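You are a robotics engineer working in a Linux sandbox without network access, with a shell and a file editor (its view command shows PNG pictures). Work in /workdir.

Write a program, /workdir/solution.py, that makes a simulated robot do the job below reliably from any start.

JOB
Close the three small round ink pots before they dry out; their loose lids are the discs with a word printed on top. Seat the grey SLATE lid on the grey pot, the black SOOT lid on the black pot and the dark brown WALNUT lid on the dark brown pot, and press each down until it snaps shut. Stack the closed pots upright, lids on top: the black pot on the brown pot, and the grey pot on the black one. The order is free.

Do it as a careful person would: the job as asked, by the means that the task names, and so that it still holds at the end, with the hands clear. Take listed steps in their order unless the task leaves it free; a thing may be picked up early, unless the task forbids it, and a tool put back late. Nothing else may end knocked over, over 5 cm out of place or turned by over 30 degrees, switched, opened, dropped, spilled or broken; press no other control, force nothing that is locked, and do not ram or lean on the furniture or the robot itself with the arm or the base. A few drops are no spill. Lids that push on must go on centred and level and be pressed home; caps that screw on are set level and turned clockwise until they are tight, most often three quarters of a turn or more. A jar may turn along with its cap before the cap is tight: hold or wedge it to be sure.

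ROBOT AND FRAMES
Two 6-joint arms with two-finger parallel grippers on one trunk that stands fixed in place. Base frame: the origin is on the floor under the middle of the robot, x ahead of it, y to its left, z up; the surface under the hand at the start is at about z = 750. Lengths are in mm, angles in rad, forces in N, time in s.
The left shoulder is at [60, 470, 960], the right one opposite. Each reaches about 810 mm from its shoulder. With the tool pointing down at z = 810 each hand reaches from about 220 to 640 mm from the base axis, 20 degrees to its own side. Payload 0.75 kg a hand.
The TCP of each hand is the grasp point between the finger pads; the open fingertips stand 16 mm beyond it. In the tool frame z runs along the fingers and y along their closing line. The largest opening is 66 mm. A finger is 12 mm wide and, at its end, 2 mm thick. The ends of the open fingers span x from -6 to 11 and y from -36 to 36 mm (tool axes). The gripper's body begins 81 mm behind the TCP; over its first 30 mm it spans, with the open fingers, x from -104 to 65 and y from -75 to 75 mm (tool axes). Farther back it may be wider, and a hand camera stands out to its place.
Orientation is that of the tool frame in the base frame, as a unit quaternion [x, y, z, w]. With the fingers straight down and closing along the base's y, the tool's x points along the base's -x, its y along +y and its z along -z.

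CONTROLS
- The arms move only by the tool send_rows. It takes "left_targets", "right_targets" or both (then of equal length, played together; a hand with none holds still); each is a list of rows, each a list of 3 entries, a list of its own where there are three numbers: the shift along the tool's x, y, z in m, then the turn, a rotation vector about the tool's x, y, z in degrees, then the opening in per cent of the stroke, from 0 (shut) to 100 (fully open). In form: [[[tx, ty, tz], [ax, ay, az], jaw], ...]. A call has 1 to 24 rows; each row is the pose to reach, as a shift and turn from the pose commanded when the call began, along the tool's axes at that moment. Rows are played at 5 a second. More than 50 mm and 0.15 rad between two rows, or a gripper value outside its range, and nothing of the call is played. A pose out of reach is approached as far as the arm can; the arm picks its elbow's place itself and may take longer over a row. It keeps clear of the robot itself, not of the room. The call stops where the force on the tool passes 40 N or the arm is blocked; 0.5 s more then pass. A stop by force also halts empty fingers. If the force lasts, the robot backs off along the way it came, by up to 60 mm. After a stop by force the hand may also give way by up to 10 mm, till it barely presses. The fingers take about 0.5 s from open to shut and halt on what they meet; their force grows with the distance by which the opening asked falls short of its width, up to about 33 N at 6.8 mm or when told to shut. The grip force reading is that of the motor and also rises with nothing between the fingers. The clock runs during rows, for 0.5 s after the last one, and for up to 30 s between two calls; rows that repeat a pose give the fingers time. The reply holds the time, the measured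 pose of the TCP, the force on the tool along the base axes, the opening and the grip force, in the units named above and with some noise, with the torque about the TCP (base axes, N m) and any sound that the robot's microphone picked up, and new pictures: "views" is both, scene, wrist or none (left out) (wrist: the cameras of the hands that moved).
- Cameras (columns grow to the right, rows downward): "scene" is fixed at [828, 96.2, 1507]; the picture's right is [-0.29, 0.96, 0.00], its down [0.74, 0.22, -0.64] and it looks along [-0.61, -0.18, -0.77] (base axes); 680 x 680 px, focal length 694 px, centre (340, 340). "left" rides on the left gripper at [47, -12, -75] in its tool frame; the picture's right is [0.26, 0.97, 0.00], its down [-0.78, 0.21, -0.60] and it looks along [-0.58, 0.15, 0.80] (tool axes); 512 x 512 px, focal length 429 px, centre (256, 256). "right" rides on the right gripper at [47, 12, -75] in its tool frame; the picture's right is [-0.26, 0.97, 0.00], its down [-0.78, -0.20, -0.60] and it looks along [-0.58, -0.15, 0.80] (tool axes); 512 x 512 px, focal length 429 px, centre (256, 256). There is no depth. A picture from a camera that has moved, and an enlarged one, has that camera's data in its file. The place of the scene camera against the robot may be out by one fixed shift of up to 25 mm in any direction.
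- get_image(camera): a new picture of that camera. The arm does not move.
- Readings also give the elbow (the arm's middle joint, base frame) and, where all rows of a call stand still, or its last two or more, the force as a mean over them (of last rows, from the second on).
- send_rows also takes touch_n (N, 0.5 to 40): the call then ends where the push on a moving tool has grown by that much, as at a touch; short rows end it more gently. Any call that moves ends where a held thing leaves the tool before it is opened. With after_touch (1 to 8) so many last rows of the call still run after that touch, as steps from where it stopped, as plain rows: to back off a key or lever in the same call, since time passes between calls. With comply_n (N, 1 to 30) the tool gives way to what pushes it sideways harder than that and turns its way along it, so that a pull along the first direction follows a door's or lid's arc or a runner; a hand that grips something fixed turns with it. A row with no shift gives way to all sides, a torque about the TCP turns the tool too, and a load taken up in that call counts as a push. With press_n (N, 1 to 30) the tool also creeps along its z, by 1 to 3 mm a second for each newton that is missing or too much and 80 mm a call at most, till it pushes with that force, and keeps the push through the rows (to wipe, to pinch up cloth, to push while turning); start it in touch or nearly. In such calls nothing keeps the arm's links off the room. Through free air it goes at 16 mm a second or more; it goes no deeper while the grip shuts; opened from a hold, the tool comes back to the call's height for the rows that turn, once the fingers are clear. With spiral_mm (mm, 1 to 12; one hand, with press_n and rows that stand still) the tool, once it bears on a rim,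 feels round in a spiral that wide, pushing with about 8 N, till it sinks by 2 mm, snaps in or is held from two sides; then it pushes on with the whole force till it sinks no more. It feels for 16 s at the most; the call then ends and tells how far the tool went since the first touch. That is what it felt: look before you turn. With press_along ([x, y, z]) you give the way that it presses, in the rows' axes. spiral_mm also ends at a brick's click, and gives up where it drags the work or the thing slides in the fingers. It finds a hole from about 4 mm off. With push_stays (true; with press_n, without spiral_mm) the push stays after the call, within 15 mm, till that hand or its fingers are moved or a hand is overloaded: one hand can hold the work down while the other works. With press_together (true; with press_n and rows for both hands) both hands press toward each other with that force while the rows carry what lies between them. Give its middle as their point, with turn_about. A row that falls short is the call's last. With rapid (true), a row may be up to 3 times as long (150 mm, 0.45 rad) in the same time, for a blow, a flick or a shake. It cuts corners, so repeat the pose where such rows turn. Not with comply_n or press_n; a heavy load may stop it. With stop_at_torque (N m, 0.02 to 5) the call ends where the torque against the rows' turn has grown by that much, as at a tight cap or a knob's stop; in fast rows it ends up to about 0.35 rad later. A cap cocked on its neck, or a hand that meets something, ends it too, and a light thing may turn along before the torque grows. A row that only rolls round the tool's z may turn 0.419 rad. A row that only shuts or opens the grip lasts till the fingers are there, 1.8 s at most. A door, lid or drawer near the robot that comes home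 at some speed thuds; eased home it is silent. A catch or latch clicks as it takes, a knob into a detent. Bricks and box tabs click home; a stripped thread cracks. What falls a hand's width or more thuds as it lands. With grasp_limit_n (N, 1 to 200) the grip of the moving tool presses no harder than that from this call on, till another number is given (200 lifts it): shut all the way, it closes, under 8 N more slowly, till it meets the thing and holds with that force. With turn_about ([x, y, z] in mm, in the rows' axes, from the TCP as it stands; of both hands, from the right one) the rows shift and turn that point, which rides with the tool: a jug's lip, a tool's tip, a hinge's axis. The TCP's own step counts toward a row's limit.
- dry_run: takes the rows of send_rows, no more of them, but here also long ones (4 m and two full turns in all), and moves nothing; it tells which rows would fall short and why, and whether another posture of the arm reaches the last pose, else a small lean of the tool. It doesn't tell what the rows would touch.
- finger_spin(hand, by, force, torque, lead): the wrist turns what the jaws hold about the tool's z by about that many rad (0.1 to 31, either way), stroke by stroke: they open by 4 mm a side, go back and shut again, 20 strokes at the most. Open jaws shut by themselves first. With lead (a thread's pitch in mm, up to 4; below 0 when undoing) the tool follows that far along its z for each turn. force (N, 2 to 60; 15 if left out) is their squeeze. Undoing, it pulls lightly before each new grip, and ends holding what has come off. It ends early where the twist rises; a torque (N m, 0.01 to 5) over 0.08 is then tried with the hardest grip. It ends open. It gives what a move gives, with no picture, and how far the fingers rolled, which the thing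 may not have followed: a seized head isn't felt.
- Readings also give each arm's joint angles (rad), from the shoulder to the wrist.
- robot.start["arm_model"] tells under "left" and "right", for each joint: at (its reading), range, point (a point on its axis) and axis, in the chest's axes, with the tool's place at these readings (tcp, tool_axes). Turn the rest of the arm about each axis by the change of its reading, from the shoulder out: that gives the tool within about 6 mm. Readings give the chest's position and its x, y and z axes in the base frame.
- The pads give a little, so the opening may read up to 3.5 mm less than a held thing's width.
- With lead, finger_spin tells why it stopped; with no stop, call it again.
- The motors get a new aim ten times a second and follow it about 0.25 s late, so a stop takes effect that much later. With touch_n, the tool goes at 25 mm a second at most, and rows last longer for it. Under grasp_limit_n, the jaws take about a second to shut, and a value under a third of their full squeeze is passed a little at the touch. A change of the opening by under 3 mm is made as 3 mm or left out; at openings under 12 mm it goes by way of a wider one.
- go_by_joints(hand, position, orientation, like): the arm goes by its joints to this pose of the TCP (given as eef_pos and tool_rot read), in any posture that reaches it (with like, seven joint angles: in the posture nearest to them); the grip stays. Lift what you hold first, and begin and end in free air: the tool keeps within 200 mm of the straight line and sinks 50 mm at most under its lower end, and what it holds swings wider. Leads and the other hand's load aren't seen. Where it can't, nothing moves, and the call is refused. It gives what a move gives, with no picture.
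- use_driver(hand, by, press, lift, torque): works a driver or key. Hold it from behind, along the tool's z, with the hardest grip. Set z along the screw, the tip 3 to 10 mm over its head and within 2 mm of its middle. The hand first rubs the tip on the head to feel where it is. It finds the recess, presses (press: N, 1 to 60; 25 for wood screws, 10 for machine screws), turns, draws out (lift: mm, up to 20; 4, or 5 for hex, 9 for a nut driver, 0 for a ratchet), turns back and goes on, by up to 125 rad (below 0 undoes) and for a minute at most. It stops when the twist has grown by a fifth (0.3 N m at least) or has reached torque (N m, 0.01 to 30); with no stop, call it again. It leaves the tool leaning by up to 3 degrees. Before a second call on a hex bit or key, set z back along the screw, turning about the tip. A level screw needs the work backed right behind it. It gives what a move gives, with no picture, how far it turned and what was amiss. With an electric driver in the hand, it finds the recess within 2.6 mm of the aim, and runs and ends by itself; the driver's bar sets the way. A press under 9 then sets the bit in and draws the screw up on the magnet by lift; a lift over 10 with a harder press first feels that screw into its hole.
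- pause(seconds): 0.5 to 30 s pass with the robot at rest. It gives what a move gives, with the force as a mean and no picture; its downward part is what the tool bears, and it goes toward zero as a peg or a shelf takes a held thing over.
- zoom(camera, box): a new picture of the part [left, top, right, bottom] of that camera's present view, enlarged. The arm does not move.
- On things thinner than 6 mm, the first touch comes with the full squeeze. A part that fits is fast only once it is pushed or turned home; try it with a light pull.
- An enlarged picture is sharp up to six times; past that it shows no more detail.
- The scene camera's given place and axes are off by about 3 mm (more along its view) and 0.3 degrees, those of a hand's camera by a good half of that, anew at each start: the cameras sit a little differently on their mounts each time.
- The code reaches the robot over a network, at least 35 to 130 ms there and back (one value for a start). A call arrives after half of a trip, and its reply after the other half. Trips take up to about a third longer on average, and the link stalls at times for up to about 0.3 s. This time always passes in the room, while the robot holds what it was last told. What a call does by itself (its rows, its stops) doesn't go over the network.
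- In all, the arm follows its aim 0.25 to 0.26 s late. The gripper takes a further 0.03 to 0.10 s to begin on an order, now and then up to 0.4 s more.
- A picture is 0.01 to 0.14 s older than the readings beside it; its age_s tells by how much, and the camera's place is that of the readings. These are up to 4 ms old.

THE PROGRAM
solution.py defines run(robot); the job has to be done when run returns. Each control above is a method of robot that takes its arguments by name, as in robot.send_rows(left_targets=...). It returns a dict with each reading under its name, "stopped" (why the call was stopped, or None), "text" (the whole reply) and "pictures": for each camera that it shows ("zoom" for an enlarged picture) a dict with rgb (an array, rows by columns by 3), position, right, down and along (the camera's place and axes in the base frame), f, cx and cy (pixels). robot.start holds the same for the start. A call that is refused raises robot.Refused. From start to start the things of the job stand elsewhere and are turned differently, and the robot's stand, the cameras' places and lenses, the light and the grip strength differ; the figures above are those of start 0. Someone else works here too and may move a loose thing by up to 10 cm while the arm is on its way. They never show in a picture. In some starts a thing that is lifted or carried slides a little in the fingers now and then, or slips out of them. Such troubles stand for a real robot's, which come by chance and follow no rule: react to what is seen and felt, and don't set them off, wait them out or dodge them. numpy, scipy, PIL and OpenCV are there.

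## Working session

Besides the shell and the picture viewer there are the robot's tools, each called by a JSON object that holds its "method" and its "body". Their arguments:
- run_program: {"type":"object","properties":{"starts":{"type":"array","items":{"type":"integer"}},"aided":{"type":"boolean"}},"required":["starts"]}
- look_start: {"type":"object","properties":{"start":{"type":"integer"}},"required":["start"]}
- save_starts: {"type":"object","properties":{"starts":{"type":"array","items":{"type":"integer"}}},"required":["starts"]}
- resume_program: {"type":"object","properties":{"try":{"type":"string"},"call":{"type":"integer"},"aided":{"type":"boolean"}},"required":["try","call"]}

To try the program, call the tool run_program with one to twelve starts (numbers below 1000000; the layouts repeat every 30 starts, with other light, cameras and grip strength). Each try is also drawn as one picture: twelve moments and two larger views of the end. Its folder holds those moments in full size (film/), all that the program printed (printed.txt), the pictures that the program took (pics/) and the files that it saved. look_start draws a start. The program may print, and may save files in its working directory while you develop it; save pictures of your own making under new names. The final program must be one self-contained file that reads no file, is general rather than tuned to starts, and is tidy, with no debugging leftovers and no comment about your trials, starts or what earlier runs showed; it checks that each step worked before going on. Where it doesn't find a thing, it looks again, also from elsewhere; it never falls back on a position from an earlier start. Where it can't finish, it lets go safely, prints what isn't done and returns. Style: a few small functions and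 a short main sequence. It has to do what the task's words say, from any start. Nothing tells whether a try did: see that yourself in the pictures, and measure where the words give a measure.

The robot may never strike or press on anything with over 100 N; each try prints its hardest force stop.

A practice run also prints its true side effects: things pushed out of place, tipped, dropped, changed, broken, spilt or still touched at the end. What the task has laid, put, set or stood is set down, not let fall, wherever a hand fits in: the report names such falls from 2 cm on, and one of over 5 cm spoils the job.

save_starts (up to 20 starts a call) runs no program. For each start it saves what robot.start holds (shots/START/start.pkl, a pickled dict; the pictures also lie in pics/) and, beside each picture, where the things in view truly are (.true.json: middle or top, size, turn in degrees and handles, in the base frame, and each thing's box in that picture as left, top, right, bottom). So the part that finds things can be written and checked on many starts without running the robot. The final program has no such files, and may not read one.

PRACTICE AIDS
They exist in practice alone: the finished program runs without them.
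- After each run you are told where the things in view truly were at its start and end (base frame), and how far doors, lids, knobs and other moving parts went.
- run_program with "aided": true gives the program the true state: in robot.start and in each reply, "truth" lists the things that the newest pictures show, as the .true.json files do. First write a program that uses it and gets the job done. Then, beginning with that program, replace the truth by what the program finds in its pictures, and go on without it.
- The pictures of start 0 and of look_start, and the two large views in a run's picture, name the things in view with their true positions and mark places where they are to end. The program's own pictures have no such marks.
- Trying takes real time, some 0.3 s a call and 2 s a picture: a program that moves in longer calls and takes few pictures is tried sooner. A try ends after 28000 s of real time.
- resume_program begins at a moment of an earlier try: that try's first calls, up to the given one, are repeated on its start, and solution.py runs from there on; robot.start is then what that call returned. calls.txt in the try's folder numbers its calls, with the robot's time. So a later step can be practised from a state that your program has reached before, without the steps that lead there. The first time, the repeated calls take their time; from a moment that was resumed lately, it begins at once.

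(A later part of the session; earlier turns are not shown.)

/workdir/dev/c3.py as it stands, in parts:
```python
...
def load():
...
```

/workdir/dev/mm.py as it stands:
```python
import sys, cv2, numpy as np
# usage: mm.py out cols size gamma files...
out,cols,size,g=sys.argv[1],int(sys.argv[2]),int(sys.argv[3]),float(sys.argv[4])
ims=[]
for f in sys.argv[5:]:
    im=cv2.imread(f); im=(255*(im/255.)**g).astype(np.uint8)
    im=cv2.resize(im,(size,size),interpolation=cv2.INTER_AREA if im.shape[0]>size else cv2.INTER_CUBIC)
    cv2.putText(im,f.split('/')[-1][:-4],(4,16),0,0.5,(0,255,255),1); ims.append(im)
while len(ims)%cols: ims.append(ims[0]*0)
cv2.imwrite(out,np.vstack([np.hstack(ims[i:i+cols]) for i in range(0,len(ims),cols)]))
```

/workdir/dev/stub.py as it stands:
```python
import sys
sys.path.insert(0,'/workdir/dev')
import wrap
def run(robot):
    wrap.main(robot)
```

View /workdir/runs/039_start308/film.png

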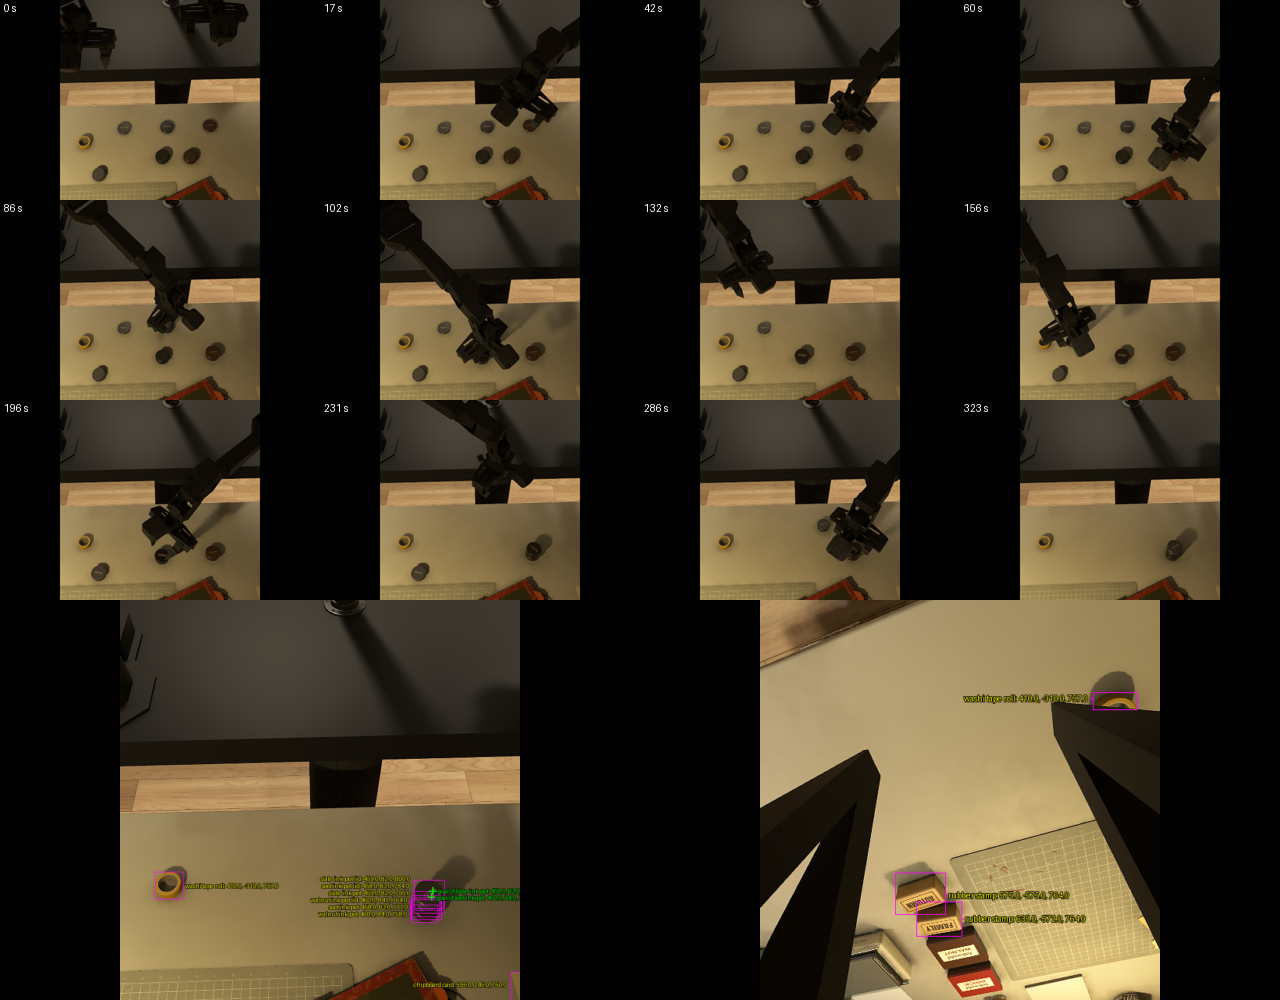

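{"method": "run_program", "body": {"starts": [310,311,312,313,314,315,316,317,318,319]}}

```text
start 310: the program ran to its end; ended at 415 s after 301 calls; force stops 0; side effects: none; picture: runs/040_start310/film.png
truly, at the start (base frame, mm): walnut ink pot middle [339.0, 206.0, 758.0], turned -44.0 degrees; soot ink pot middle [471.0, -28.0, 759.0], turned -57.0 degrees; slate ink pot middle [506.0, -106.0, 757.0], turned -67.0 degrees; walnut ink pot lid middle [360.0, 140.0, 753.0], turned -90.0 degrees; soot ink pot lid middle [360.0, 0.0, 753.0], turned -90.0 degrees; slate ink pot lid middle [360.0, -140.0, 753.0], turned -90.0 degrees; washi tape roll middle [410.0, -260.0, 757.0], turned -90.0 degrees; journal card middle [635.0, 80.0, 766.0], turned 114.0 degrees; red album page middle [644.0, 63.0, 766.0], turned to 180.5 degrees (shut 0.0, open 180.0); album cover middle [642.0, 63.0, 756.0], turned to 180.5 degrees (shut 0.0, open 180.0); chipboard card middle [595.0, 295.0, 750.0], turned -87.0 degrees; album tie middle [643.0, 181.0, 752.0]; album tie middle [659.0, -207.0, 753.0]; album tie middle [662.0, 174.0, 752.0]; striped album page middle [710.0, -83.0, 782.0], turned to -0.0 degrees (shut 0.0, open 180.0); olive album page middle [707.0, -83.0, 773.0], turned to -0.0 degrees (shut 0.0, open 180.0)
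truly, at the end (base frame, mm): walnut ink pot middle [339.0, 206.0, 758.0], turned -44.0 degrees; soot ink pot middle [338.0, 204.0, 777.0], turned -61.0 degrees; slate ink pot middle [336.0, 203.0, 795.0], turned -42.0 degrees; walnut ink pot lid middle [339.0, 206.0, 764.0], turned -85.0 degrees; soot ink pot lid middle [338.0, 204.0, 784.0], turned -79.0 degrees; slate ink pot lid middle [336.0, 203.0, 800.0], turned -66.0 degrees; washi tape roll middle [410.0, -260.0, 757.0], turned -90.0 degrees; rubber stamp middle [575.0, -525.0, 764.0], turned -84.0 degrees; chipboard card middle [595.0, 295.0, 750.0], turned -87.0 degrees; rubber stamp middle [635.0, -522.0, 764.0], turned -95.0 degrees
truly, parts that move: red album page turns from 0 (shut) to 180 (open) degrees: 180.5 at the start, 180.5 to 180.5 on the way, 180.5 at the end; album cover turns from 0 (shut) to 180 (open) degrees: 180.5 at the start, 180.5 to 180.5 on the way, 180.5 at the end; striped album page turns from 0 (shut) to 180 (open) degrees: -0 at the start, -0 to -0 on the way, -0 at the end; olive album page turns from 0 (shut) to 180 (open) degrees: -0 at the start, -0 to -0 on the way, -0 at the end; brown album page turns from 0 (shut) to 180 (open) degrees: -0 at the start, -0 to -0 on the way, -0 at the end
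Trouble: it is not where it was
Trouble: the soot pot is not where it was
The pots are closed and stacked.

start 311: the program ran to its end; ended at 369 s after 273 calls; force stops 0; side effects: none; picture: runs/040_start311/film.png
truly, at the start (base frame, mm): walnut ink pot middle [452.0, 48.0, 758.0], turned 107.0 degrees; soot ink pot middle [445.0, -34.0, 759.0], turned -156.0 degrees; slate ink pot middle [481.0, -319.0, 757.0], turned 139.0 degrees; walnut ink pot lid middle [360.0, 90.0, 753.0], turned -90.0 degrees; soot ink pot lid middle [360.0, -50.0, 753.0], turned -90.0 degrees; washi tape roll middle [410.0, -310.0, 757.0], turned -90.0 degrees; slate ink pot lid middle [360.0, -190.0, 753.0], turned -90.0 degrees; album tie middle [659.0, -257.0, 753.0]; album tie middle [678.0, -280.0, 753.0]; journal card middle [635.0, 29.0, 766.0], turned 114.0 degrees; red album page middle [644.0, 13.0, 766.0], turned to 180.5 degrees (shut 0.0, open 180.0); album cover middle [642.0, 13.0, 756.0], turned to 180.5 degrees (shut 0.0, open 180.0); chipboard card middle [595.0, 245.0, 750.0], turned -87.0 degrees; album tie middle [643.0, 131.0, 752.0]; grid craft mat middle [709.0, -279.0, 751.0], turned -90.0 degrees; striped album page middle [710.0, -133.0, 782.0], turned to -0.0 degrees (shut 0.0, open 180.0)
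truly, at the end (base frame, mm): walnut ink pot middle [452.0, 50.0, 758.0], turned 108.0 degrees; soot ink pot middle [453.0, 50.0, 777.0], turned -148.0 degrees; slate ink pot middle [453.0, 49.0, 795.0], turned 104.0 degrees; walnut ink pot lid middle [452.0, 50.0, 764.0], turned -85.0 degrees; soot ink pot lid middle [453.0, 50.0, 784.0], turned -88.0 degrees; washi tape roll middle [410.0, -310.0, 757.0], turned -90.0 degrees; rubber stamp middle [575.0, -575.0, 764.0], turned -84.0 degrees; rubber stamp middle [635.0, -572.0, 764.0], turned -95.0 degrees; slate ink pot lid middle [453.0, 49.0, 800.0], turned -146.0 degrees
truly, parts that move: red album page turns from 0 (shut) to 180 (open) degrees: 180.5 at the start, 180.5 to 180.5 on the way, 180.5 at the end; album cover turns from 0 (shut) to 180 (open) degrees: 180.5 at the start, 180.5 to 180.5 on the way, 180.5 at the end; striped album page turns from 0 (shut) to 180 (open) degrees: -0 at the start, -0 to -0 on the way, -0 at the end; olive album page turns from 0 (shut) to 180 (open) degrees: -0 at the start, -0 to -0 on the way, -0 at the end; brown album page turns from 0 (shut) to 180 (open) degrees: -0 at the start, -0 to -0 on the way, -0 at the end
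Trouble: it is not where it was
Trouble: the soot pot is not where it was
The pots are closed and stacked.

start 312: the program ran to its end; ended at 403 s after 278 calls; force stops 0; side effects: none; picture: runs/040_start312/film.png
truly, at the start (base frame, mm): walnut ink pot middle [543.0, 126.0, 758.0], turned -129.0 degrees; soot ink pot middle [391.0, -69.0, 759.0], turned 7.0 degrees; slate ink pot middle [560.0, -191.0, 757.0], turned 160.0 degrees; walnut ink pot lid middle [410.0, 140.0, 753.0], turned -90.0 degrees; soot ink pot lid middle [410.0, 0.0, 753.0], turned -90.0 degrees; slate ink pot lid middle [410.0, -140.0, 753.0], turned -90.0 degrees; washi tape roll middle [460.0, -260.0, 757.0], turned -90.0 degrees; journal card middle [685.0, 79.0, 766.0], turned 114.0 degrees; red album page middle [694.0, 63.0, 766.0], turned to 180.5 degrees (shut 0.0, open 180.0); album cover middle [692.0, 63.0, 756.0], turned to 180.5 degrees (shut 0.0, open 180.0); chipboard card middle [645.0, 295.0, 750.0], turned -87.0 degrees; album tie middle [693.0, 181.0, 752.0]; album tie middle [712.0, 173.0, 752.0]
truly, at the end (base frame, mm): walnut ink pot middle [542.0, 127.0, 758.0], turned -129.0 degrees; soot ink pot middle [541.0, 126.0, 777.0], turned 30.0 degrees; slate ink pot middle [541.0, 127.0, 795.0], turned -154.0 degrees; walnut ink pot lid middle [542.0, 127.0, 764.0], turned -81.0 degrees; soot ink pot lid middle [541.0, 126.0, 784.0], turned -70.0 degrees; washi tape roll middle [460.0, -260.0, 757.0], turned -90.0 degrees; rubber stamp middle [625.0, -525.0, 764.0], turned -84.0 degrees; slate ink pot lid middle [541.0, 127.0, 800.0], turned -59.0 degrees; chipboard card middle [645.0, 295.0, 750.0], turned -87.0 degrees
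truly, parts that move: red album page turns from 0 (shut) to 180 (open) degrees: 180.5 at the start, 180.5 to 180.5 on the way, 180.5 at the end; album cover turns from 0 (shut) to 180 (open) degrees: 180.5 at the start, 180.5 to 180.5 on the way, 180.5 at the end; striped album page turns from 0 (shut) to 180 (open) degrees: -0 at the start, -0 to -0 on the way, -0 at the end; olive album page turns from 0 (shut) to 180 (open) degrees: -0 at the start, -0 to -0 on the way, -0 at the end; brown album page turns from 0 (shut) to 180 (open) degrees: -0 at the start, -0 to -0 on the way, -0 at the end
The pots are closed and stacked.

start 313: the program ran to its end; ended at 303 s after 244 calls; force stops 0; side effects: none; picture: runs/040_start313/film.png
truly, at the start (base frame, mm): walnut ink pot middle [510.0, 3.0, 758.0], turned 158.0 degrees; soot ink pot middle [428.0, -116.0, 759.0], turned -153.0 degrees; slate ink pot middle [540.0, -120.0, 757.0], turned -170.0 degrees; walnut ink pot lid middle [410.0, 90.0, 753.0], turned -90.0 degrees; soot ink pot lid middle [410.0, -50.0, 753.0], turned -90.0 degrees; slate ink pot lid middle [410.0, -190.0, 753.0], turned -90.0 degrees; washi tape roll middle [460.0, -310.0, 757.0], turned -90.0 degrees; journal card middle [685.0, 29.0, 766.0], turned 114.0 degrees; chipboard card middle [645.0, 245.0, 750.0], turned -87.0 degrees; red album page middle [694.0, 13.0, 766.0], turned to 180.5 degrees (shut 0.0, open 180.0); album cover middle [692.0, 13.0, 756.0], turned to 180.5 degrees (shut 0.0, open 180.0); album tie middle [709.0, -257.0, 753.0]; album tie middle [693.0, 131.0, 752.0]
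truly, at the end (base frame, mm): walnut ink pot middle [508.0, 4.0, 758.0], turned 158.0 degrees; soot ink pot middle [510.0, 3.0, 777.0], turned -130.0 degrees; slate ink pot middle [511.0, 3.0, 795.0], turned -162.0 degrees; walnut ink pot lid middle [508.0, 4.0, 764.0], turned -88.0 degrees; soot ink pot lid middle [510.0, 3.0, 784.0], turned -74.0 degrees; washi tape roll middle [460.0, -310.0, 757.0], turned -90.0 degrees; rubber stamp middle [625.0, -575.0, 764.0], turned -84.0 degrees
truly, parts that move: red album page turns from 0 (shut) to 180 (open) degrees: 180.5 at the start, 180.5 to 180.5 on the way, 180.5 at the end; album cover turns from 0 (shut) to 180 (open) degrees: 180.5 at the start, 180.5 to 180.5 on the way, 180.5 at the end; striped album page turns from 0 (shut) to 180 (open) degrees: -0 at the start, -0 to -0 on the way, -0 at the end; olive album page turns from 0 (shut) to 180 (open) degrees: -0 at the start, -0 to -0 on the way, -0 at the end; brown album page turns from 0 (shut) to 180 (open) degrees: -0 at the start, -0 to -0 on the way, -0 at the end
The pots are closed and stacked.

start 314: the program ran to its end; ended at 542 s after 459 calls; force stops 0; side effects: none; picture: runs/040_start314/film.png
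truly, at the start (base frame, mm): walnut ink pot middle [383.0, 77.0, 758.0], turned -90.0 degrees; soot ink pot middle [491.0, -19.0, 759.0], turned 132.0 degrees; slate ink pot middle [432.0, -148.0, 757.0], turned -19.0 degrees; walnut ink pot lid middle [360.0, 140.0, 753.0], turned -90.0 degrees; soot ink pot lid middle [360.0, 0.0, 753.0], turned -90.0 degrees; slate ink pot lid middle [360.0, -140.0, 753.0], turned -90.0 degrees; washi tape roll middle [410.0, -260.0, 757.0], turned -90.0 degrees; journal card middle [635.0, 80.0, 766.0], turned 114.0 degrees; album tie middle [643.0, 181.0, 752.0]; chipboard card middle [595.0, 295.0, 750.0], turned -87.0 degrees; red album page middle [644.0, 63.0, 766.0], turned to 180.5 degrees (shut 0.0, open 180.0); album cover middle [642.0, 63.0, 756.0], turned to 180.5 degrees (shut 0.0, open 180.0); album tie middle [662.0, 174.0, 752.0]; album tie middle [659.0, -207.0, 753.0]; album tie middle [678.0, -230.0, 753.0]; striped album page middle [710.0, -83.0, 782.0], turned to -0.0 degrees (shut 0.0, open 180.0)
truly, at the end (base frame, mm): walnut ink pot middle [382.0, 79.0, 758.0], turned -90.0 degrees; soot ink pot middle [385.0, 75.0, 776.0], turned 147.0 degrees; slate ink pot middle [383.0, 72.0, 794.0], turned -2.0 degrees; walnut ink pot lid middle [382.0, 79.0, 764.0], turned -94.0 degrees; soot ink pot lid middle [385.0, 75.0, 784.0], turned -81.0 degrees; washi tape roll middle [410.0, -260.0, 757.0], turned -90.0 degrees; rubber stamp middle [575.0, -525.0, 764.0], turned -84.0 degrees; rubber stamp middle [635.0, -522.0, 764.0], turned -95.0 degrees; slate ink pot lid middle [383.0, 72.0, 800.0], turned -79.0 degrees
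truly, parts that move: red album page turns from 0 (shut) to 180 (open) degrees: 180.5 at the start, 180.5 to 180.5 on the way, 180.5 at the end; album cover turns from 0 (shut) to 180 (open) degrees: 180.5 at the start, 180.5 to 180.5 on the way, 180.5 at the end; striped album page turns from 0 (shut) to 180 (open) degrees: -0 at the start, -0 to -0 on the way, -0 at the end; olive album page turns from 0 (shut) to 180 (open) degrees: -0 at the start, -0 to -0 on the way, -0 at the end; brown album page turns from 0 (shut) to 180 (open) degrees: -0 at the start, -0 to -0 on the way, -0 at the end
Trouble: it is not where it was
Trouble: the slate lid does not go on
Trouble: something stands in the way
Trouble: the soot lid does not go on
Trouble: something stands in the way
Trouble: something stands in the way
Trouble: something stands in the way
The pots are closed and stacked.

start 315: the program ran to its end; ended at 394 s after 304 calls; force stops 0; side effects: none; picture: runs/040_start315/film.png
truly, at the start (base frame, mm): walnut ink pot middle [407.0, 209.0, 758.0], turned -37.0 degrees; soot ink pot middle [485.0, -59.0, 759.0], turned 55.0 degrees; slate ink pot middle [489.0, -287.0, 757.0], turned 48.0 degrees; walnut ink pot lid middle [360.0, 90.0, 753.0], turned -90.0 degrees; soot ink pot lid middle [360.0, -50.0, 753.0], turned -90.0 degrees; washi tape roll middle [410.0, -310.0, 757.0], turned -90.0 degrees; slate ink pot lid middle [360.0, -190.0, 753.0], turned -90.0 degrees; album tie middle [659.0, -257.0, 753.0]; album tie middle [678.0, -280.0, 753.0]; striped album page middle [710.0, -133.0, 782.0], turned to -0.0 degrees (shut 0.0, open 180.0); journal card middle [635.0, 30.0, 766.0], turned 114.0 degrees; olive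 album page middle [707.0, -133.0, 773.0], turned to -0.0 degrees (shut 0.0, open 180.0); chipboard card middle [595.0, 245.0, 750.0], turned -87.0 degrees; lace tag middle [717.0, -122.0, 785.0], turned -44.0 degrees; grid craft mat middle [709.0, -279.0, 751.0], turned -90.0 degrees; red album page middle [644.0, 13.0, 766.0], turned to 180.5 degrees (shut 0.0, open 180.0)
truly, at the end (base frame, mm): walnut ink pot middle [408.0, 210.0, 758.0], turned -37.0 degrees; soot ink pot middle [408.0, 209.0, 777.0], turned 90.0 degrees; slate ink pot middle [409.0, 207.0, 795.0], turned 104.0 degrees; walnut ink pot lid middle [408.0, 210.0, 764.0], turned -74.0 degrees; soot ink pot lid middle [408.0, 209.0, 784.0], turned -66.0 degrees; washi tape roll middle [410.0, -310.0, 757.0], turned -90.0 degrees; slate ink pot lid middle [409.0, 207.0, 800.0], turned -54.0 degrees; rubber stamp middle [575.0, -575.0, 764.0], turned -84.0 degrees; chipboard card middle [595.0, 245.0, 750.0], turned -87.0 degrees; rubber stamp middle [635.0, -572.0, 764.0], turned -95.0 degrees
truly, parts that move: striped album page turns from 0 (shut) to 180 (open) degrees: -0 at the start, -0 to -0 on the way, -0 at the end; olive album page turns from 0 (shut) to 180 (open) degrees: -0 at the start, -0 to -0 on the way, -0 at the end; red album page turns from 0 (shut) to 180 (open) degrees: 180.5 at the start, 180.5 to 180.5 on the way, 180.5 at the end; album cover turns from 0 (shut) to 180 (open) degrees: 180.5 at the start, 180.5 to 180.5 on the way, 180.5 at the end; brown album page turns from 0 (shut) to 180 (open) degrees: -0 at the start, -0 to -0 on the way, -0 at the end
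The pots are closed and stacked.

start 316: the program ran to its end; ended at 377 s after 286 calls; force stops 0; side effects: none; picture: runs/040_start316/film.png
truly, at the start (base frame, mm): walnut ink pot middle [480.0, 120.0, 758.0], turned 141.0 degrees; soot ink pot middle [440.0, -92.0, 759.0], turned 63.0 degrees; slate ink pot middle [434.0, -213.0, 757.0], turned -46.0 degrees; walnut ink pot lid middle [360.0, 40.0, 753.0], turned -90.0 degrees; soot ink pot lid middle [360.0, -100.0, 753.0], turned -90.0 degrees; slate ink pot lid middle [360.0, -240.0, 753.0], turned -90.0 degrees; chipboard card middle [595.0, 195.0, 750.0], turned -87.0 degrees; washi tape roll middle [410.0, -360.0, 757.0], turned -90.0 degrees; chipboard tag middle [585.0, 330.0, 750.0], turned -2.0 degrees; album tie middle [643.0, 81.0, 752.0]; album tie middle [662.0, 73.0, 752.0]; journal card middle [635.0, -21.0, 766.0], turned 114.0 degrees; chipboard card middle [690.0, 200.0, 750.0], turned -94.0 degrees; red album page middle [644.0, -37.0, 766.0], turned to 180.5 degrees (shut 0.0, open 180.0); album cover middle [642.0, -37.0, 756.0], turned to 180.5 degrees (shut 0.0, open 180.0); striped album page middle [710.0, -183.0, 782.0], turned to -0.0 degrees (shut 0.0, open 180.0)
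truly, at the end (base frame, mm): walnut ink pot middle [479.0, 121.0, 758.0], turned 141.0 degrees; soot ink pot middle [479.0, 121.0, 777.0], turned 93.0 degrees; slate ink pot middle [478.0, 121.0, 795.0], turned -6.0 degrees; walnut ink pot lid middle [479.0, 121.0, 764.0], turned -75.0 degrees; soot ink pot lid middle [479.0, 121.0, 784.0], turned -66.0 degrees; washi tape roll middle [410.0, -360.0, 757.0], turned -90.0 degrees; slate ink pot lid middle [478.0, 121.0, 800.0], turned -53.0 degrees; rubber stamp middle [575.0, -625.0, 764.0], turned -84.0 degrees; chipboard card middle [595.0, 195.0, 750.0], turned -87.0 degrees; rubber stamp middle [635.0, -622.0, 764.0], turned -95.0 degrees; album tie middle [659.0, -307.0, 753.0]
truly, parts that move: red album page turns from 0 (shut) to 180 (open) degrees: 180.5 at the start, 180.5 to 180.5 on the way, 180.5 at the end; album cover turns from 0 (shut) to 180 (open) degrees: 180.5 at the start, 180.5 to 180.5 on the way, 180.5 at the end; striped album page turns from 0 (shut) to 180 (open) degrees: -0 at the start, -0 to -0 on the way, -0 at the end; olive album page turns from 0 (shut) to 180 (open) degrees: -0 at the start, -0 to -0 on the way, -0 at the end; brown album page turns from 0 (shut) to 180 (open) degrees: -0 at the start, -0 to -0 on the way, -0 at the end
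The pots are closed and stacked.

start 317: the program ran to its end; ended at 346 s after 261 calls; force stops 0; side effects: none; picture: runs/040_start317/film.png
truly, at the start (base frame, mm): walnut ink pot middle [315.0, 150.0, 758.0], turned -169.0 degrees; soot ink pot middle [421.0, -24.0, 759.0], turned -178.0 degrees; slate ink pot middle [461.0, -261.0, 757.0], turned -130.0 degrees; walnut ink pot lid middle [310.0, 90.0, 753.0], turned -90.0 degrees; soot ink pot lid middle [310.0, -50.0, 753.0], turned -90.0 degrees; slate ink pot lid middle [310.0, -190.0, 753.0], turned -90.0 degrees; washi tape roll middle [360.0, -310.0, 757.0], turned -90.0 degrees; journal card middle [585.0, 29.0, 766.0], turned 114.0 degrees; album tie middle [609.0, -257.0, 753.0]; red album page middle [594.0, 13.0, 766.0], turned to 180.5 degrees (shut 0.0, open 180.0); album cover middle [592.0, 13.0, 756.0], turned to 180.5 degrees (shut 0.0, open 180.0); album tie middle [593.0, 131.0, 752.0]; striped album page middle [660.0, -133.0, 782.0], turned to -0.0 degrees (shut 0.0, open 180.0); album tie middle [628.0, -280.0, 753.0]; chipboard card middle [545.0, 245.0, 750.0], turned -87.0 degrees; olive album page middle [657.0, -133.0, 773.0], turned to -0.0 degrees (shut 0.0, open 180.0)
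truly, at the end (base frame, mm): walnut ink pot middle [314.0, 151.0, 758.0], turned -169.0 degrees; soot ink pot middle [315.0, 151.0, 777.0], turned -174.0 degrees; slate ink pot middle [314.0, 151.0, 795.0], turned -84.0 degrees; walnut ink pot lid middle [314.0, 151.0, 764.0], turned -85.0 degrees; soot ink pot lid middle [315.0, 151.0, 784.0], turned -95.0 degrees; washi tape roll middle [360.0, -310.0, 757.0], turned -90.0 degrees; slate ink pot lid middle [314.0, 151.0, 800.0], turned -66.0 degrees; rubber stamp middle [525.0, -575.0, 764.0], turned -84.0 degrees; chipboard card middle [545.0, 245.0, 750.0], turned -87.0 degrees; rubber stamp middle [585.0, -572.0, 764.0], turned -95.0 degrees; album tie middle [609.0, -257.0, 753.0]
truly, parts that move: red album page turns from 0 (shut) to 180 (open) degrees: 180.5 at the start, 180.5 to 180.5 on the way, 180.5 at the end; album cover turns from 0 (shut) to 180 (open) degrees: 180.5 at the start, 180.5 to 180.5 on the way, 180.5 at the end; striped album page turns from 0 (shut) to 180 (open) degrees: -0 at the start, -0 to -0 on the way, -0 at the end; olive album page turns from 0 (shut) to 180 (open) degrees: -0 at the start, -0 to -0 on the way, -0 at the end; brown album page turns from 0 (shut) to 180 (open) degrees: -0 at the start, -0 to -0 on the way, -0 at the end
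The pots are closed and stacked.

start 318: the program ran to its end; ended at 396 s after 304 calls; force stops 0; side effects: none; picture: runs/040_start318/film.png
truly, at the start (base frame, mm): walnut ink pot middle [451.0, 162.0, 758.0], turned -150.0 degrees; soot ink pot middle [387.0, -158.0, 759.0], turned 173.0 degrees; slate ink pot middle [528.0, -376.0, 757.0], turned -178.0 degrees; walnut ink pot lid middle [410.0, 40.0, 753.0], turned -90.0 degrees; soot ink pot lid middle [410.0, -100.0, 753.0], turned -90.0 degrees; washi tape roll middle [460.0, -360.0, 757.0], turned -90.0 degrees; slate ink pot lid middle [410.0, -240.0, 753.0], turned -90.0 degrees; chipboard card middle [645.0, 195.0, 750.0], turned -87.0 degrees; album tie middle [693.0, 81.0, 752.0]; journal card middle [685.0, -20.0, 766.0], turned 114.0 degrees; red album page middle [694.0, -37.0, 766.0], turned to 180.5 degrees (shut 0.0, open 180.0); album tie middle [712.0, 74.0, 752.0]; album cover middle [692.0, -37.0, 756.0], turned to 180.5 degrees (shut 0.0, open 180.0); chipboard tag middle [635.0, 330.0, 750.0], turned -2.0 degrees; chipboard card middle [740.0, 200.0, 750.0], turned -94.0 degrees; album tie middle [709.0, -307.0, 753.0]
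truly, at the end (base frame, mm): walnut ink pot middle [452.0, 162.0, 758.0], turned -149.0 degrees; soot ink pot middle [452.0, 162.0, 777.0], turned -162.0 degrees; slate ink pot middle [452.0, 162.0, 795.0], turned -120.0 degrees; walnut ink pot lid middle [452.0, 162.0, 764.0], turned -78.0 degrees; soot ink pot lid middle [452.0, 162.0, 784.0], turned -68.0 degrees; washi tape roll middle [460.0, -360.0, 757.0], turned -90.0 degrees; slate ink pot lid middle [452.0, 162.0, 800.0], turned -55.0 degrees; rubber stamp middle [625.0, -625.0, 764.0], turned -84.0 degrees
truly, parts that move: red album page turns from 0 (shut) to 180 (open) degrees: 180.5 at the start, 180.5 to 180.5 on the way, 180.5 at the end; album cover turns from 0 (shut) to 180 (open) degrees: 180.5 at the start, 180.5 to 180.5 on the way, 180.5 at the end; striped album page turns from 0 (shut) to 180 (open) degrees: -0 at the start, -0 to -0 on the way, -0 at the end; olive album page turns from 0 (shut) to 180 (open) degrees: -0 at the start, -0 to -0 on the way, -0 at the end; brown album page turns from 0 (shut) to 180 (open) degrees: -0 at the start, -0 to -0 on the way, -0 at the end
The pots are closed and stacked.

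start 319: the program ran to its end; ended at 382 s after 296 calls; force stops 0; side effects: none; picture: runs/040_start319/film.png
truly, at the start (base frame, mm): walnut ink pot middle [454.0, 153.0, 758.0], turned -142.0 degrees; soot ink pot middle [504.0, -64.0, 759.0], turned -14.0 degrees; slate ink pot middle [422.0, -233.0, 757.0], turned 87.0 degrees; walnut ink pot lid middle [360.0, 90.0, 753.0], turned -90.0 degrees; soot ink pot lid middle [360.0, -50.0, 753.0], turned -90.0 degrees; slate ink pot lid middle [360.0, -190.0, 753.0], turned -90.0 degrees; chipboard card middle [595.0, 245.0, 750.0], turned -87.0 degrees; album tie middle [643.0, 131.0, 752.0]; journal card middle [635.0, 30.0, 766.0], turned 114.0 degrees; washi tape roll middle [410.0, -310.0, 757.0], turned -90.0 degrees; red album page middle [644.0, 13.0, 766.0], turned to 180.5 degrees (shut 0.0, open 180.0); album tie middle [662.0, 124.0, 752.0]; album cover middle [642.0, 13.0, 756.0], turned to 180.5 degrees (shut 0.0, open 180.0); chipboard tag middle [585.0, 380.0, 750.0], turned -2.0 degrees; chipboard card middle [690.0, 250.0, 750.0], turned -94.0 degrees; chipboard tag middle [695.0, 380.0, 750.0], turned 3.0 degrees
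truly, at the end (base frame, mm): walnut ink pot middle [454.0, 153.0, 758.0], turned -142.0 degrees; soot ink pot middle [454.0, 152.0, 777.0], turned 21.0 degrees; slate ink pot middle [453.0, 152.0, 795.0], turned 128.0 degrees; walnut ink pot lid middle [454.0, 153.0, 764.0], turned -78.0 degrees; soot ink pot lid middle [454.0, 152.0, 784.0], turned -66.0 degrees; washi tape roll middle [410.0, -310.0, 757.0], turned -90.0 degrees; slate ink pot lid middle [453.0, 152.0, 800.0], turned -59.0 degrees; rubber stamp middle [575.0, -575.0, 764.0], turned -84.0 degrees; chipboard card middle [595.0, 245.0, 750.0], turned -87.0 degrees; rubber stamp middle [635.0, -572.0, 764.0], turned -95.0 degrees
truly, parts that move: red album page turns from 0 (shut) to 180 (open) degrees: 180.5 at the start, 180.5 to 180.5 on the way, 180.5 at the end; album cover turns from 0 (shut) to 180 (open) degrees: 180.5 at the start, 180.5 to 180.5 on the way, 180.5 at the end; olive album page turns from 0 (shut) to 180 (open) degrees: -0 at the start, -0 to -0 on the way, -0 at the end; striped album page turns from 0 (shut) to 180 (open) degrees: -0 at the start, -0 to -0 on the way, -0 at the end; brown album page turns from 0 (shut) to 180 (open) degrees: -0 at the start, -0 to -0 on the way, -0 at the end
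The pots are closed and stacked.
```

```bash
cd /workdir && cp dev/stub.py solution.py && head -c 600 runs/040_start314/calls.txt; ls runs/040_start314
```

```text
1 3.0 s send_rows
2 5.4 s send_rows
3 5.5 s get_image
4 6.5 s zoom
5 8.8 s zoom
6 11.1 s zoom
7 16.9 s send_rows
8 16.9 s get_image
9 17.1 s zoom
10 19.4 s zoom
11 24.1 s send_rows
12 24.2 s get_image
13 24.4 s zoom
14 27.0 s zoom
15 29.0 s zoom
16 32.7 s zoom
17 36.8 s send_rows
18 36.8 s zoom
19 39.8 s send_rows
20 39.8 s zoom
21 41.3 s send_rows
22 41.4 s zoom
23 42.8 s send_rows
24 42.9 s zoom
25 44.4 s send_rows
26 44.4 s zoom
27 45.9 s send_rows
28 45.9 s zoom
29 47.6 s send_rows
30 49.4 s send_rows
31 49.4 s zoom
32 51.1 s send_rows
33 52.9 s send_rows
34 52.9 s zoom
35 54.5 s send_rowscalls.txt
film
film.png
pics
printed.txt
solution.py
```

{"method": "run_program", "body": {"starts": [314], "aided": true}}

```text
start 314: the program ran to its end; ended at 298 s after 223 calls; force stops 0; side effects: none; picture: runs/041_start314/film.png
truly, at the start (base frame, mm): walnut ink pot middle [383.0, 77.0, 758.0], turned -90.0 degrees; soot ink pot middle [491.0, -19.0, 759.0], turned 132.0 degrees; slate ink pot middle [432.0, -148.0, 757.0], turned -19.0 degrees; walnut ink pot lid middle [360.0, 140.0, 753.0], turned -90.0 degrees; soot ink pot lid middle [360.0, 0.0, 753.0], turned -90.0 degrees; slate ink pot lid middle [360.0, -140.0, 753.0], turned -90.0 degrees; washi tape roll middle [410.0, -260.0, 757.0], turned -90.0 degrees; journal card middle [635.0, 80.0, 766.0], turned 114.0 degrees; album tie middle [643.0, 181.0, 752.0]; chipboard card middle [595.0, 295.0, 750.0], turned -87.0 degrees; red album page middle [644.0, 63.0, 766.0], turned to 180.5 degrees (shut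 0.0, open 180.0); album cover middle [642.0, 63.0, 756.0], turned to 180.5 degrees (shut 0.0, open 180.0); album tie middle [662.0, 174.0, 752.0]; album tie middle [659.0, -207.0, 753.0]; album tie middle [678.0, -230.0, 753.0]; striped album page middle [710.0, -83.0, 782.0], turned to -0.0 degrees (shut 0.0, open 180.0)
truly, at the end (base frame, mm): walnut ink pot middle [381.0, 78.0, 758.0], turned -90.0 degrees; soot ink pot middle [381.0, 78.0, 777.0], turned 145.0 degrees; slate ink pot middle [380.0, 78.0, 795.0], turned -1.0 degrees; walnut ink pot lid middle [381.0, 78.0, 764.0], turned -91.0 degrees; soot ink pot lid middle [381.0, 78.0, 784.0], turned -87.0 degrees; washi tape roll middle [410.0, -260.0, 757.0], turned -90.0 degrees; rubber stamp middle [575.0, -525.0, 764.0], turned -84.0 degrees; slate ink pot lid middle [380.0, 78.0, 800.0], turned -79.0 degrees; rubber stamp middle [635.0, -522.0, 764.0], turned -95.0 degrees
truly, parts that move: red album page turns from 0 (shut) to 180 (open) degrees: 180.5 at the start, 180.5 to 180.5 on the way, 180.5 at the end; album cover turns from 0 (shut) to 180 (open) degrees: 180.5 at the start, 180.5 to 180.5 on the way, 180.5 at the end; striped album page turns from 0 (shut) to 180 (open) degrees: -0 at the start, -0 to -0 on the way, -0 at the end; olive album page turns from 0 (shut) to 180 (open) degrees: -0 at the start, -0 to -0 on the way, -0 at the end; brown album page turns from 0 (shut) to 180 (open) degrees: -0 at the start, -0 to -0 on the way, -0 at the end
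The pots are closed and stacked.
```

```bash
cd /workdir && cp dev/sol.py solution.py; ls runs/040_start314/pics | wc -l; ls runs/040_start314/pics | sed -n 1,12p; cat runs/040_start314/pics/$(ls runs/040_start314/pics | grep json | sed -n 8p) | head -c 700; echo; awk '{printf "%s%s", substr($4,1,1), (NR%50==0?"\n":"")}' runs/040_start314/calls.txt; echo; ls runs/040_start314/pics | grep png | tr '\n' ' ' | sed 's/.png//g; s/_zoom//g'
```

```text
412
000_left.json
000_left.png
000_right.json
000_right.png
000_scene.json
000_scene.png
004_left.json
004_left.png
005_zoom.json
005_zoom.png
006_zoom.json
006_zoom.png
{"position": [266.1, 199.6, 973.1], "right": [0.5554, 0.8305, -0.0431], "down": [0.694, -0.4343, 0.5744], "along": [0.4583, -0.3489, -0.8175], "f": 429.3, "cx": 256.0, "cy": 256.0, "age_s": 0.018}
ssgzzzsgzzsgzzzzszszszszszszsszsszszszszszszssszss
gzzsgzszszszszszszsszsssszszszszszszszszszszszszsz
szssszssgzssgzzzzsgzzsgzszszszszszszsszsszszszszsz
szszszszszszszszszszszszszszszszsssssssssssssssgzz
zsgzszszszszszszsszssszszszszszszszszszszszszszszs
zszszszssszsgzsgzszszszszszszsszsssszszszszszszszs
zszszszszszszszszszszszszszszsssssssssssssssssssss
ssssssssgzzsgzzszszszszszszsszsszszszszsszssgzsgzs
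zszszszszszsszsssssszszszszszszszszszszsszssgzszss
ssssssgzs
000_left 000_right 000_scene 004_left 005 006 007 011_left 012 013 016_left 017 018 019 020 023 026 028 030 032 035 038 042 044 046 049 051 053 058 062_right 063 064 067_right 068 071 073 075 078 080 082 086 092 094 096 098 101 103 105 107 110 112 114 116 119 121 126 130_left 131 135_right 136 137 138 139 142_right 143 144 147_right 148 150 152 154 157 159 161 164 168 170 172 174 176 179 181 183 185 187 189 191 194 196 198 200 202 204 206 209 211 229_right 230 231 232 234_right 235 238 240 242 244 246 248 251 256 258 260 262 264 266 268 271 273 275 277 279 281 283 285 287 289 292 296 298_right 299 301_right 302 305 307 309 311 313 315 318 324 326 328 330 332 334 336 338 340 343 345 347 349 351 353 355 357 359 361 363 365 368 400_left 401 402 404_left 405 406 408 411 413 415 417 419 422 425 427 429 431 434 438_right 439 441_right 442 444 446 448 450 452 454 457 465 467 469 471 473 475 477 479 481 483 487 490_left 491 493 502_left 503 
```

View /workdir/runs/040_start314/film.png

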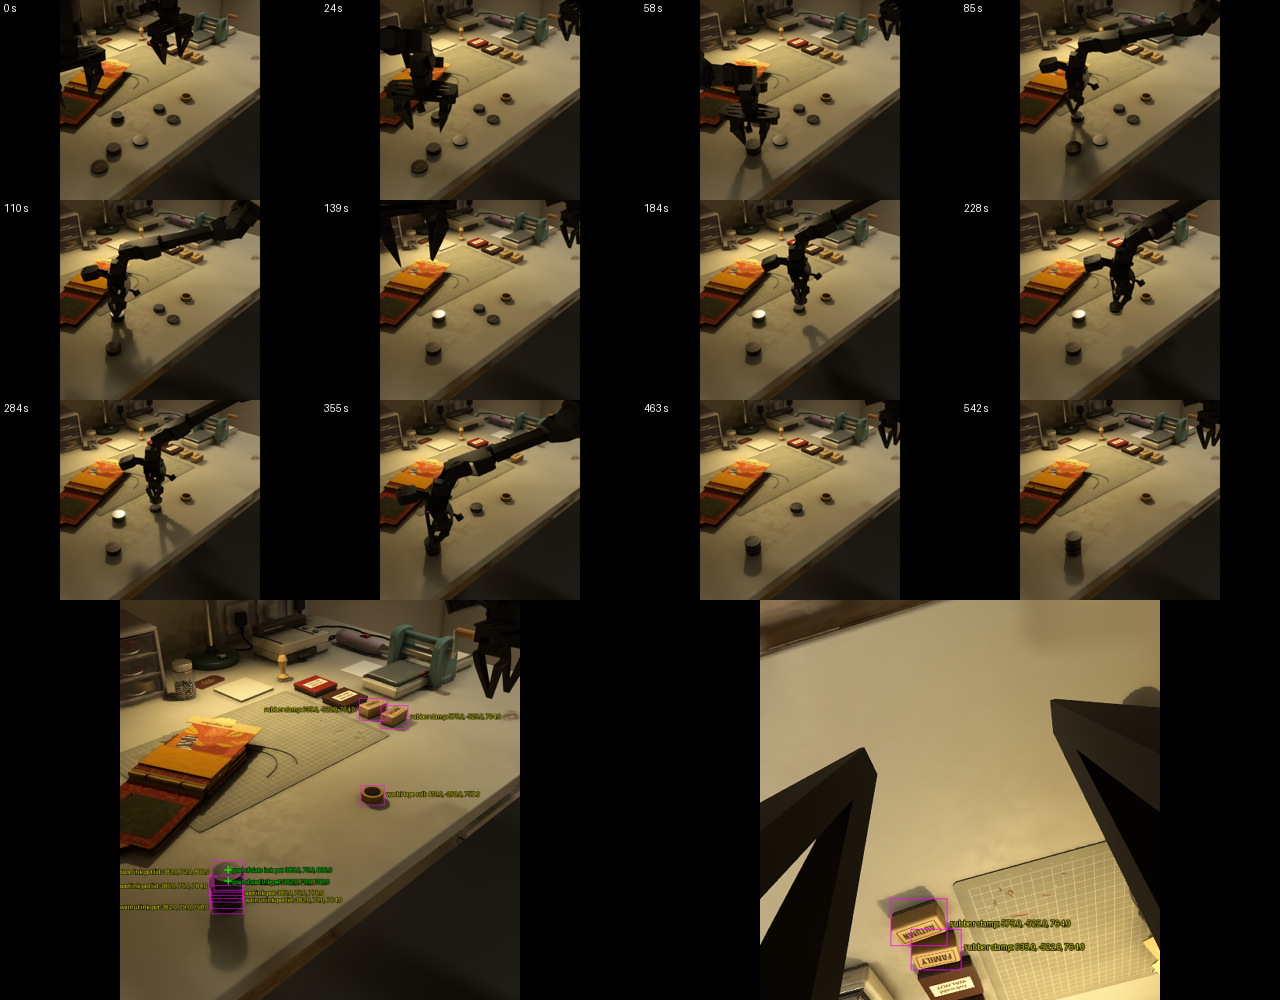

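```bash
cd /workdir && python3 - <<'E'
import json,glob,numpy as np
np.set_printoptions(precision=1,suppress=True)
for f in sorted(glob.glob('runs/040_start314/pics/*_zoom.json')):
    n=int(f.split('/')[-1][:3])
    if 68<=n<=126 or 148<=n<=192 or 324<=n<=345:
        d=json.load(open(f)); print(n,np.array(d['position']),end=' | ')
E
python3 dev/mm.py /tmp/a.png 6 230 0.7 $(for n in 086 092 094 096 098 101 168 170 172 174 176 179; do echo runs/040_start314/pics/${n}_zoom.png; done); grep -E "move right|lower right" runs/041_start314/log.txt | sed -n 1,32p | cut -c1-120
```

```text
68 [395.1 -77.9 973.1] | 71 [446.8 -55.9 870.5] | 73 [325.4 -44.2 862.3] | 75 [321.2 -47.6 846.4] | 78 [320.9 -47.9 840.4] | 80 [319.3 -48.8 833.8] | 82 [319.4 -48.9 830.8] | 86 [317.9 -49.5 861.8] | 92 [444.6 -56.4 865.9] | 94 [445.7 -57.7 863.6] | 96 [443.3 -55.8 859.6] | 98 [443.2 -56.1 855.1] | 101 [443.2 -57.9 850. ] | 103 [447.5 -51.  872.6] | 105 [457.2 -43.4 865.3] | 107 [453.1 -47.9 849.7] | 110 [437.  -65.9 888.6] | 112 [431.6 -75.2 852. ] | 114 [430.5 -76.8 847.3] | 116 [429.7 -76.9 843.8] | 119 [427.7 -78.2 829.6] | 121 [427.  -77.7 825.9] | 126 [434.6 -68.2 886.8] | 148 [ 336.1 -199.2  978.7] | 150 [ 405.2 -158.8  866.3] | 152 [ 341.4 -154.5  884.4] | 154 [ 329.  -161.1  857.1] | 157 [ 325.8 -162.2  850.6] | 159 [ 324.4 -165.7  847.1] | 161 [ 325.5 -166.7  843.7] | 164 [ 331.6 -160.8  884.5] | 168 [ 397.4 -163.4  875.1] | 170 [ 401.8 -163.2  862.2] | 172 [ 395.4 -166.   856.6] | 174 [ 403.8 -161.7  888.1] | 176 [ 393.  -171.2  877.4] | 179 [ 400.  -166.4  861.2] | 181 [ 393.1 -168.7  854.1] | 183 [ 402.6 -161.8  871.8] | 185 [ 394.5 -167.8  862.1] | 187 [ 394.  -169.7  860.6] | 189 [ 393.9 -170.7  859.3] | 191 [ 397.9 -163.9  854.3] | 324 [348.2  25.5 908.8] | 326 [344.5  23.8 854.5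] | 328 [347.6  28.4 896.4] | 330 [341.1  17.4 883.8] | 332 [348.4  27.7 867. ] | 334 [345.6  21.9 856.6] | 336 [343.5  20.3 851.1] | 338 [351.8  24.1 867.6] | 340 [345.5  18.9 857.7] | 343 [343.3  19.5 855.4] | 345 [343.2  19.9 857.2] |    3.0 #1   move right [ 300. -430.  980.] err [-3.2 -1.4 -0.6] q5 1.29 F [12.  2.  1.] open 66.00
  76.2 #50   move right [312.7 -45.1 896. ] err [ 0.2 -0.8  0.8] q5 1.27 F [ -7. -14.  -0.] open 66.00
  82.8 #54   move right [436.  -53.4 896.1] err [-1.6  0.8  1.4] q5 1.52 F [-21. -23.  -3.] open 66.00
  87.9 #57   move right [497.1 -19.6 806.3] err [0.9 0.8 1.7] q5 1.17 F [5. 4. 5.] open 66.00
  91.0 #59   move right [366.4   2.  799. ] err [ 0.7  0.1 -0. ] q5 0.88 F [-1. -2.  5.] open 55.90
  92.7 #61   lower right [363.4  -0.7 781.4] err [ 0.9 -0.8  1.6] rot [ 0.  -0.2 -0.2] F [3. 3. 6.]
  94.5 #63   lower right [362.7  -2.3 775.6] err [ 0.1 -0.4  0.2] rot [ 0.2 -0.  -0.2] F [2. 4. 5.]
  96.1 #65   lower right [362.4  -3.1 770.5] err [-0.2 -0.  -0.4] rot [-0.3  0.4  0. ] F [1. 0. 5.]
  97.7 #67   lower right [362.4  -3.2 767.6] err [-0.5  1.   0.3] rot [ 0.1 -0.4  0. ] F [1. 1. 5.]
 101.4 #70   move right [362.4  -2.8 800.2] err [-1.3 -1.1 -2. ] q5 0.87 F [-1. -0. -9.] open 42.80
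 103.2 #72   move right [394.6  -8.1 800.4] err [-0.7  1.7  2.3] q5 0.90 F [-15. -18.   2.] open 42.80 ([392.0, -4.0], [
 104.8 #73   move right [428.  -12.  800.4] err [ 0.1  0.6 -0.8] q5 0.97 F [-16. -18.   2.] open 42.80 ([426.0, -9.0], [
 106.4 #74   move right [461.4 -15.8 800.4] err [-0.2  0.2  0.8] q5 1.03 F [-19. -20.   2.] open 42.80 ([459.0, -13.0], 
 108.2 #75   move right [494.7 -19.7 802.8] err [0.7 0.5 1.1] q5 1.14 F [-24. -22.   2.] open 42.80 ([494.0, -17.0], [78
 110.1 #77   lower right [494.2 -20.2 796.8] err [ 2.5 -0.4  1.9] rot [-0.2 -0.2 -0.5] F [2. 3. 6.] ([495.0, -18.0], [78
 111.8 #79   lower right [493.7 -20.8 791.8] err [-0.2 -0.1  0.1] rot [-0.   0.3 -0.2] F [4. 4. 5.] ([492.0, -19.0], [77
 113.6 #81   lower right [493.4 -21.1 788.7] err [-0.7 -0.5 -2.4] rot [-0.1  0.3 -0.1] F [6. 6. 5.] ([491.0, -19.0], [76
 115.4 #83   lower right [493.3 -21.2 781.8] err [-0.8 -0.3  1. ] rot [-0.3 -0.1  0.2] F [-4. -5.  4.] ([491.0, -19.0], 
 123.0 #87   move right [492.4 -21.7 815.5] err [-0.5 -0.2 -3.4] q5 1.17 F [-0. -0. -9.] open 55.90 ([491.0, -19.0], [76
 127.2 #89   move right [ 300. -430.  980.] err [-1.6  2.3 -2.6] q5 1.30 F [13.  3.  1.] open 55.90
 137.9 #94   move right [ 288.  -136.7 1096. ] err [ 4.3 -3.7 -4.2] q5 1.74 F [-4. -9. -5.] open 55.90
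 153.8 #102   move right [ 309.5 -177.3  896. ] err [-3.5 -0.8 -3.2] q5 1.09 F [1. 2. 6.] open 55.90
 158.7 #106   move right [ 379.  -176.7  896. ] err [-2.4 -1.8 -3.6] q5 1.17 F [-12. -11.  -2.] open 55.90
 165.1 #111   move right [ 444.1 -143.8  801.3] err [1.6 1.2 0.7] q5 1.11 F [3. 3. 6.] open 55.90
 168.2 #113   move right [ 370.3 -133.8  796.3] err [-0.  -0.7 -1.5] q5 0.95 F [3. 2. 5.] open 55.90
 169.9 #115   lower right [ 366.8 -136.4  780.6] err [-1.2 -0.1 -0.1] rot [ 0.1  0.1 -0.1] F [-2. -1.  5.]
 171.8 #117   lower right [ 365.2 -138.4  775. ] err [ 0.2 -0.2  1. ] rot [-0.1  0.1 -0.3] F [-0.  0.  6.]
 173.5 #119   lower right [ 363.5 -139.9  770.3] err [1.6 0.7 0.1] rot [ 0.3 -0.1 -0. ] F [3. 2. 6.]
 175.2 #121   lower right [ 363.5 -139.9  767. ] err [-0.6 -0.3 -0.6] rot [-0.3  0.1  0.5] F [4. 4. 7.]
 178.9 #124   move right [ 363.  -140.8  798.4] err [0.6 2.1 2.5] q5 0.97 F [ 3.  4. -8.] open 40.60
 180.8 #126   move right [ 401.1 -141.8  798.1] err [-1.2 -0.9 -0.9] q5 1.00 F [-13. -11.   4.] open 40.60 ([397.0, -142
 182.6 #127   move right [ 438.8 -144.8  797.3] err [0.3 0.8 0.8] q5 1.06 F [-15. -12.   2.] open 40.60 ([436.0, -144.0]
```

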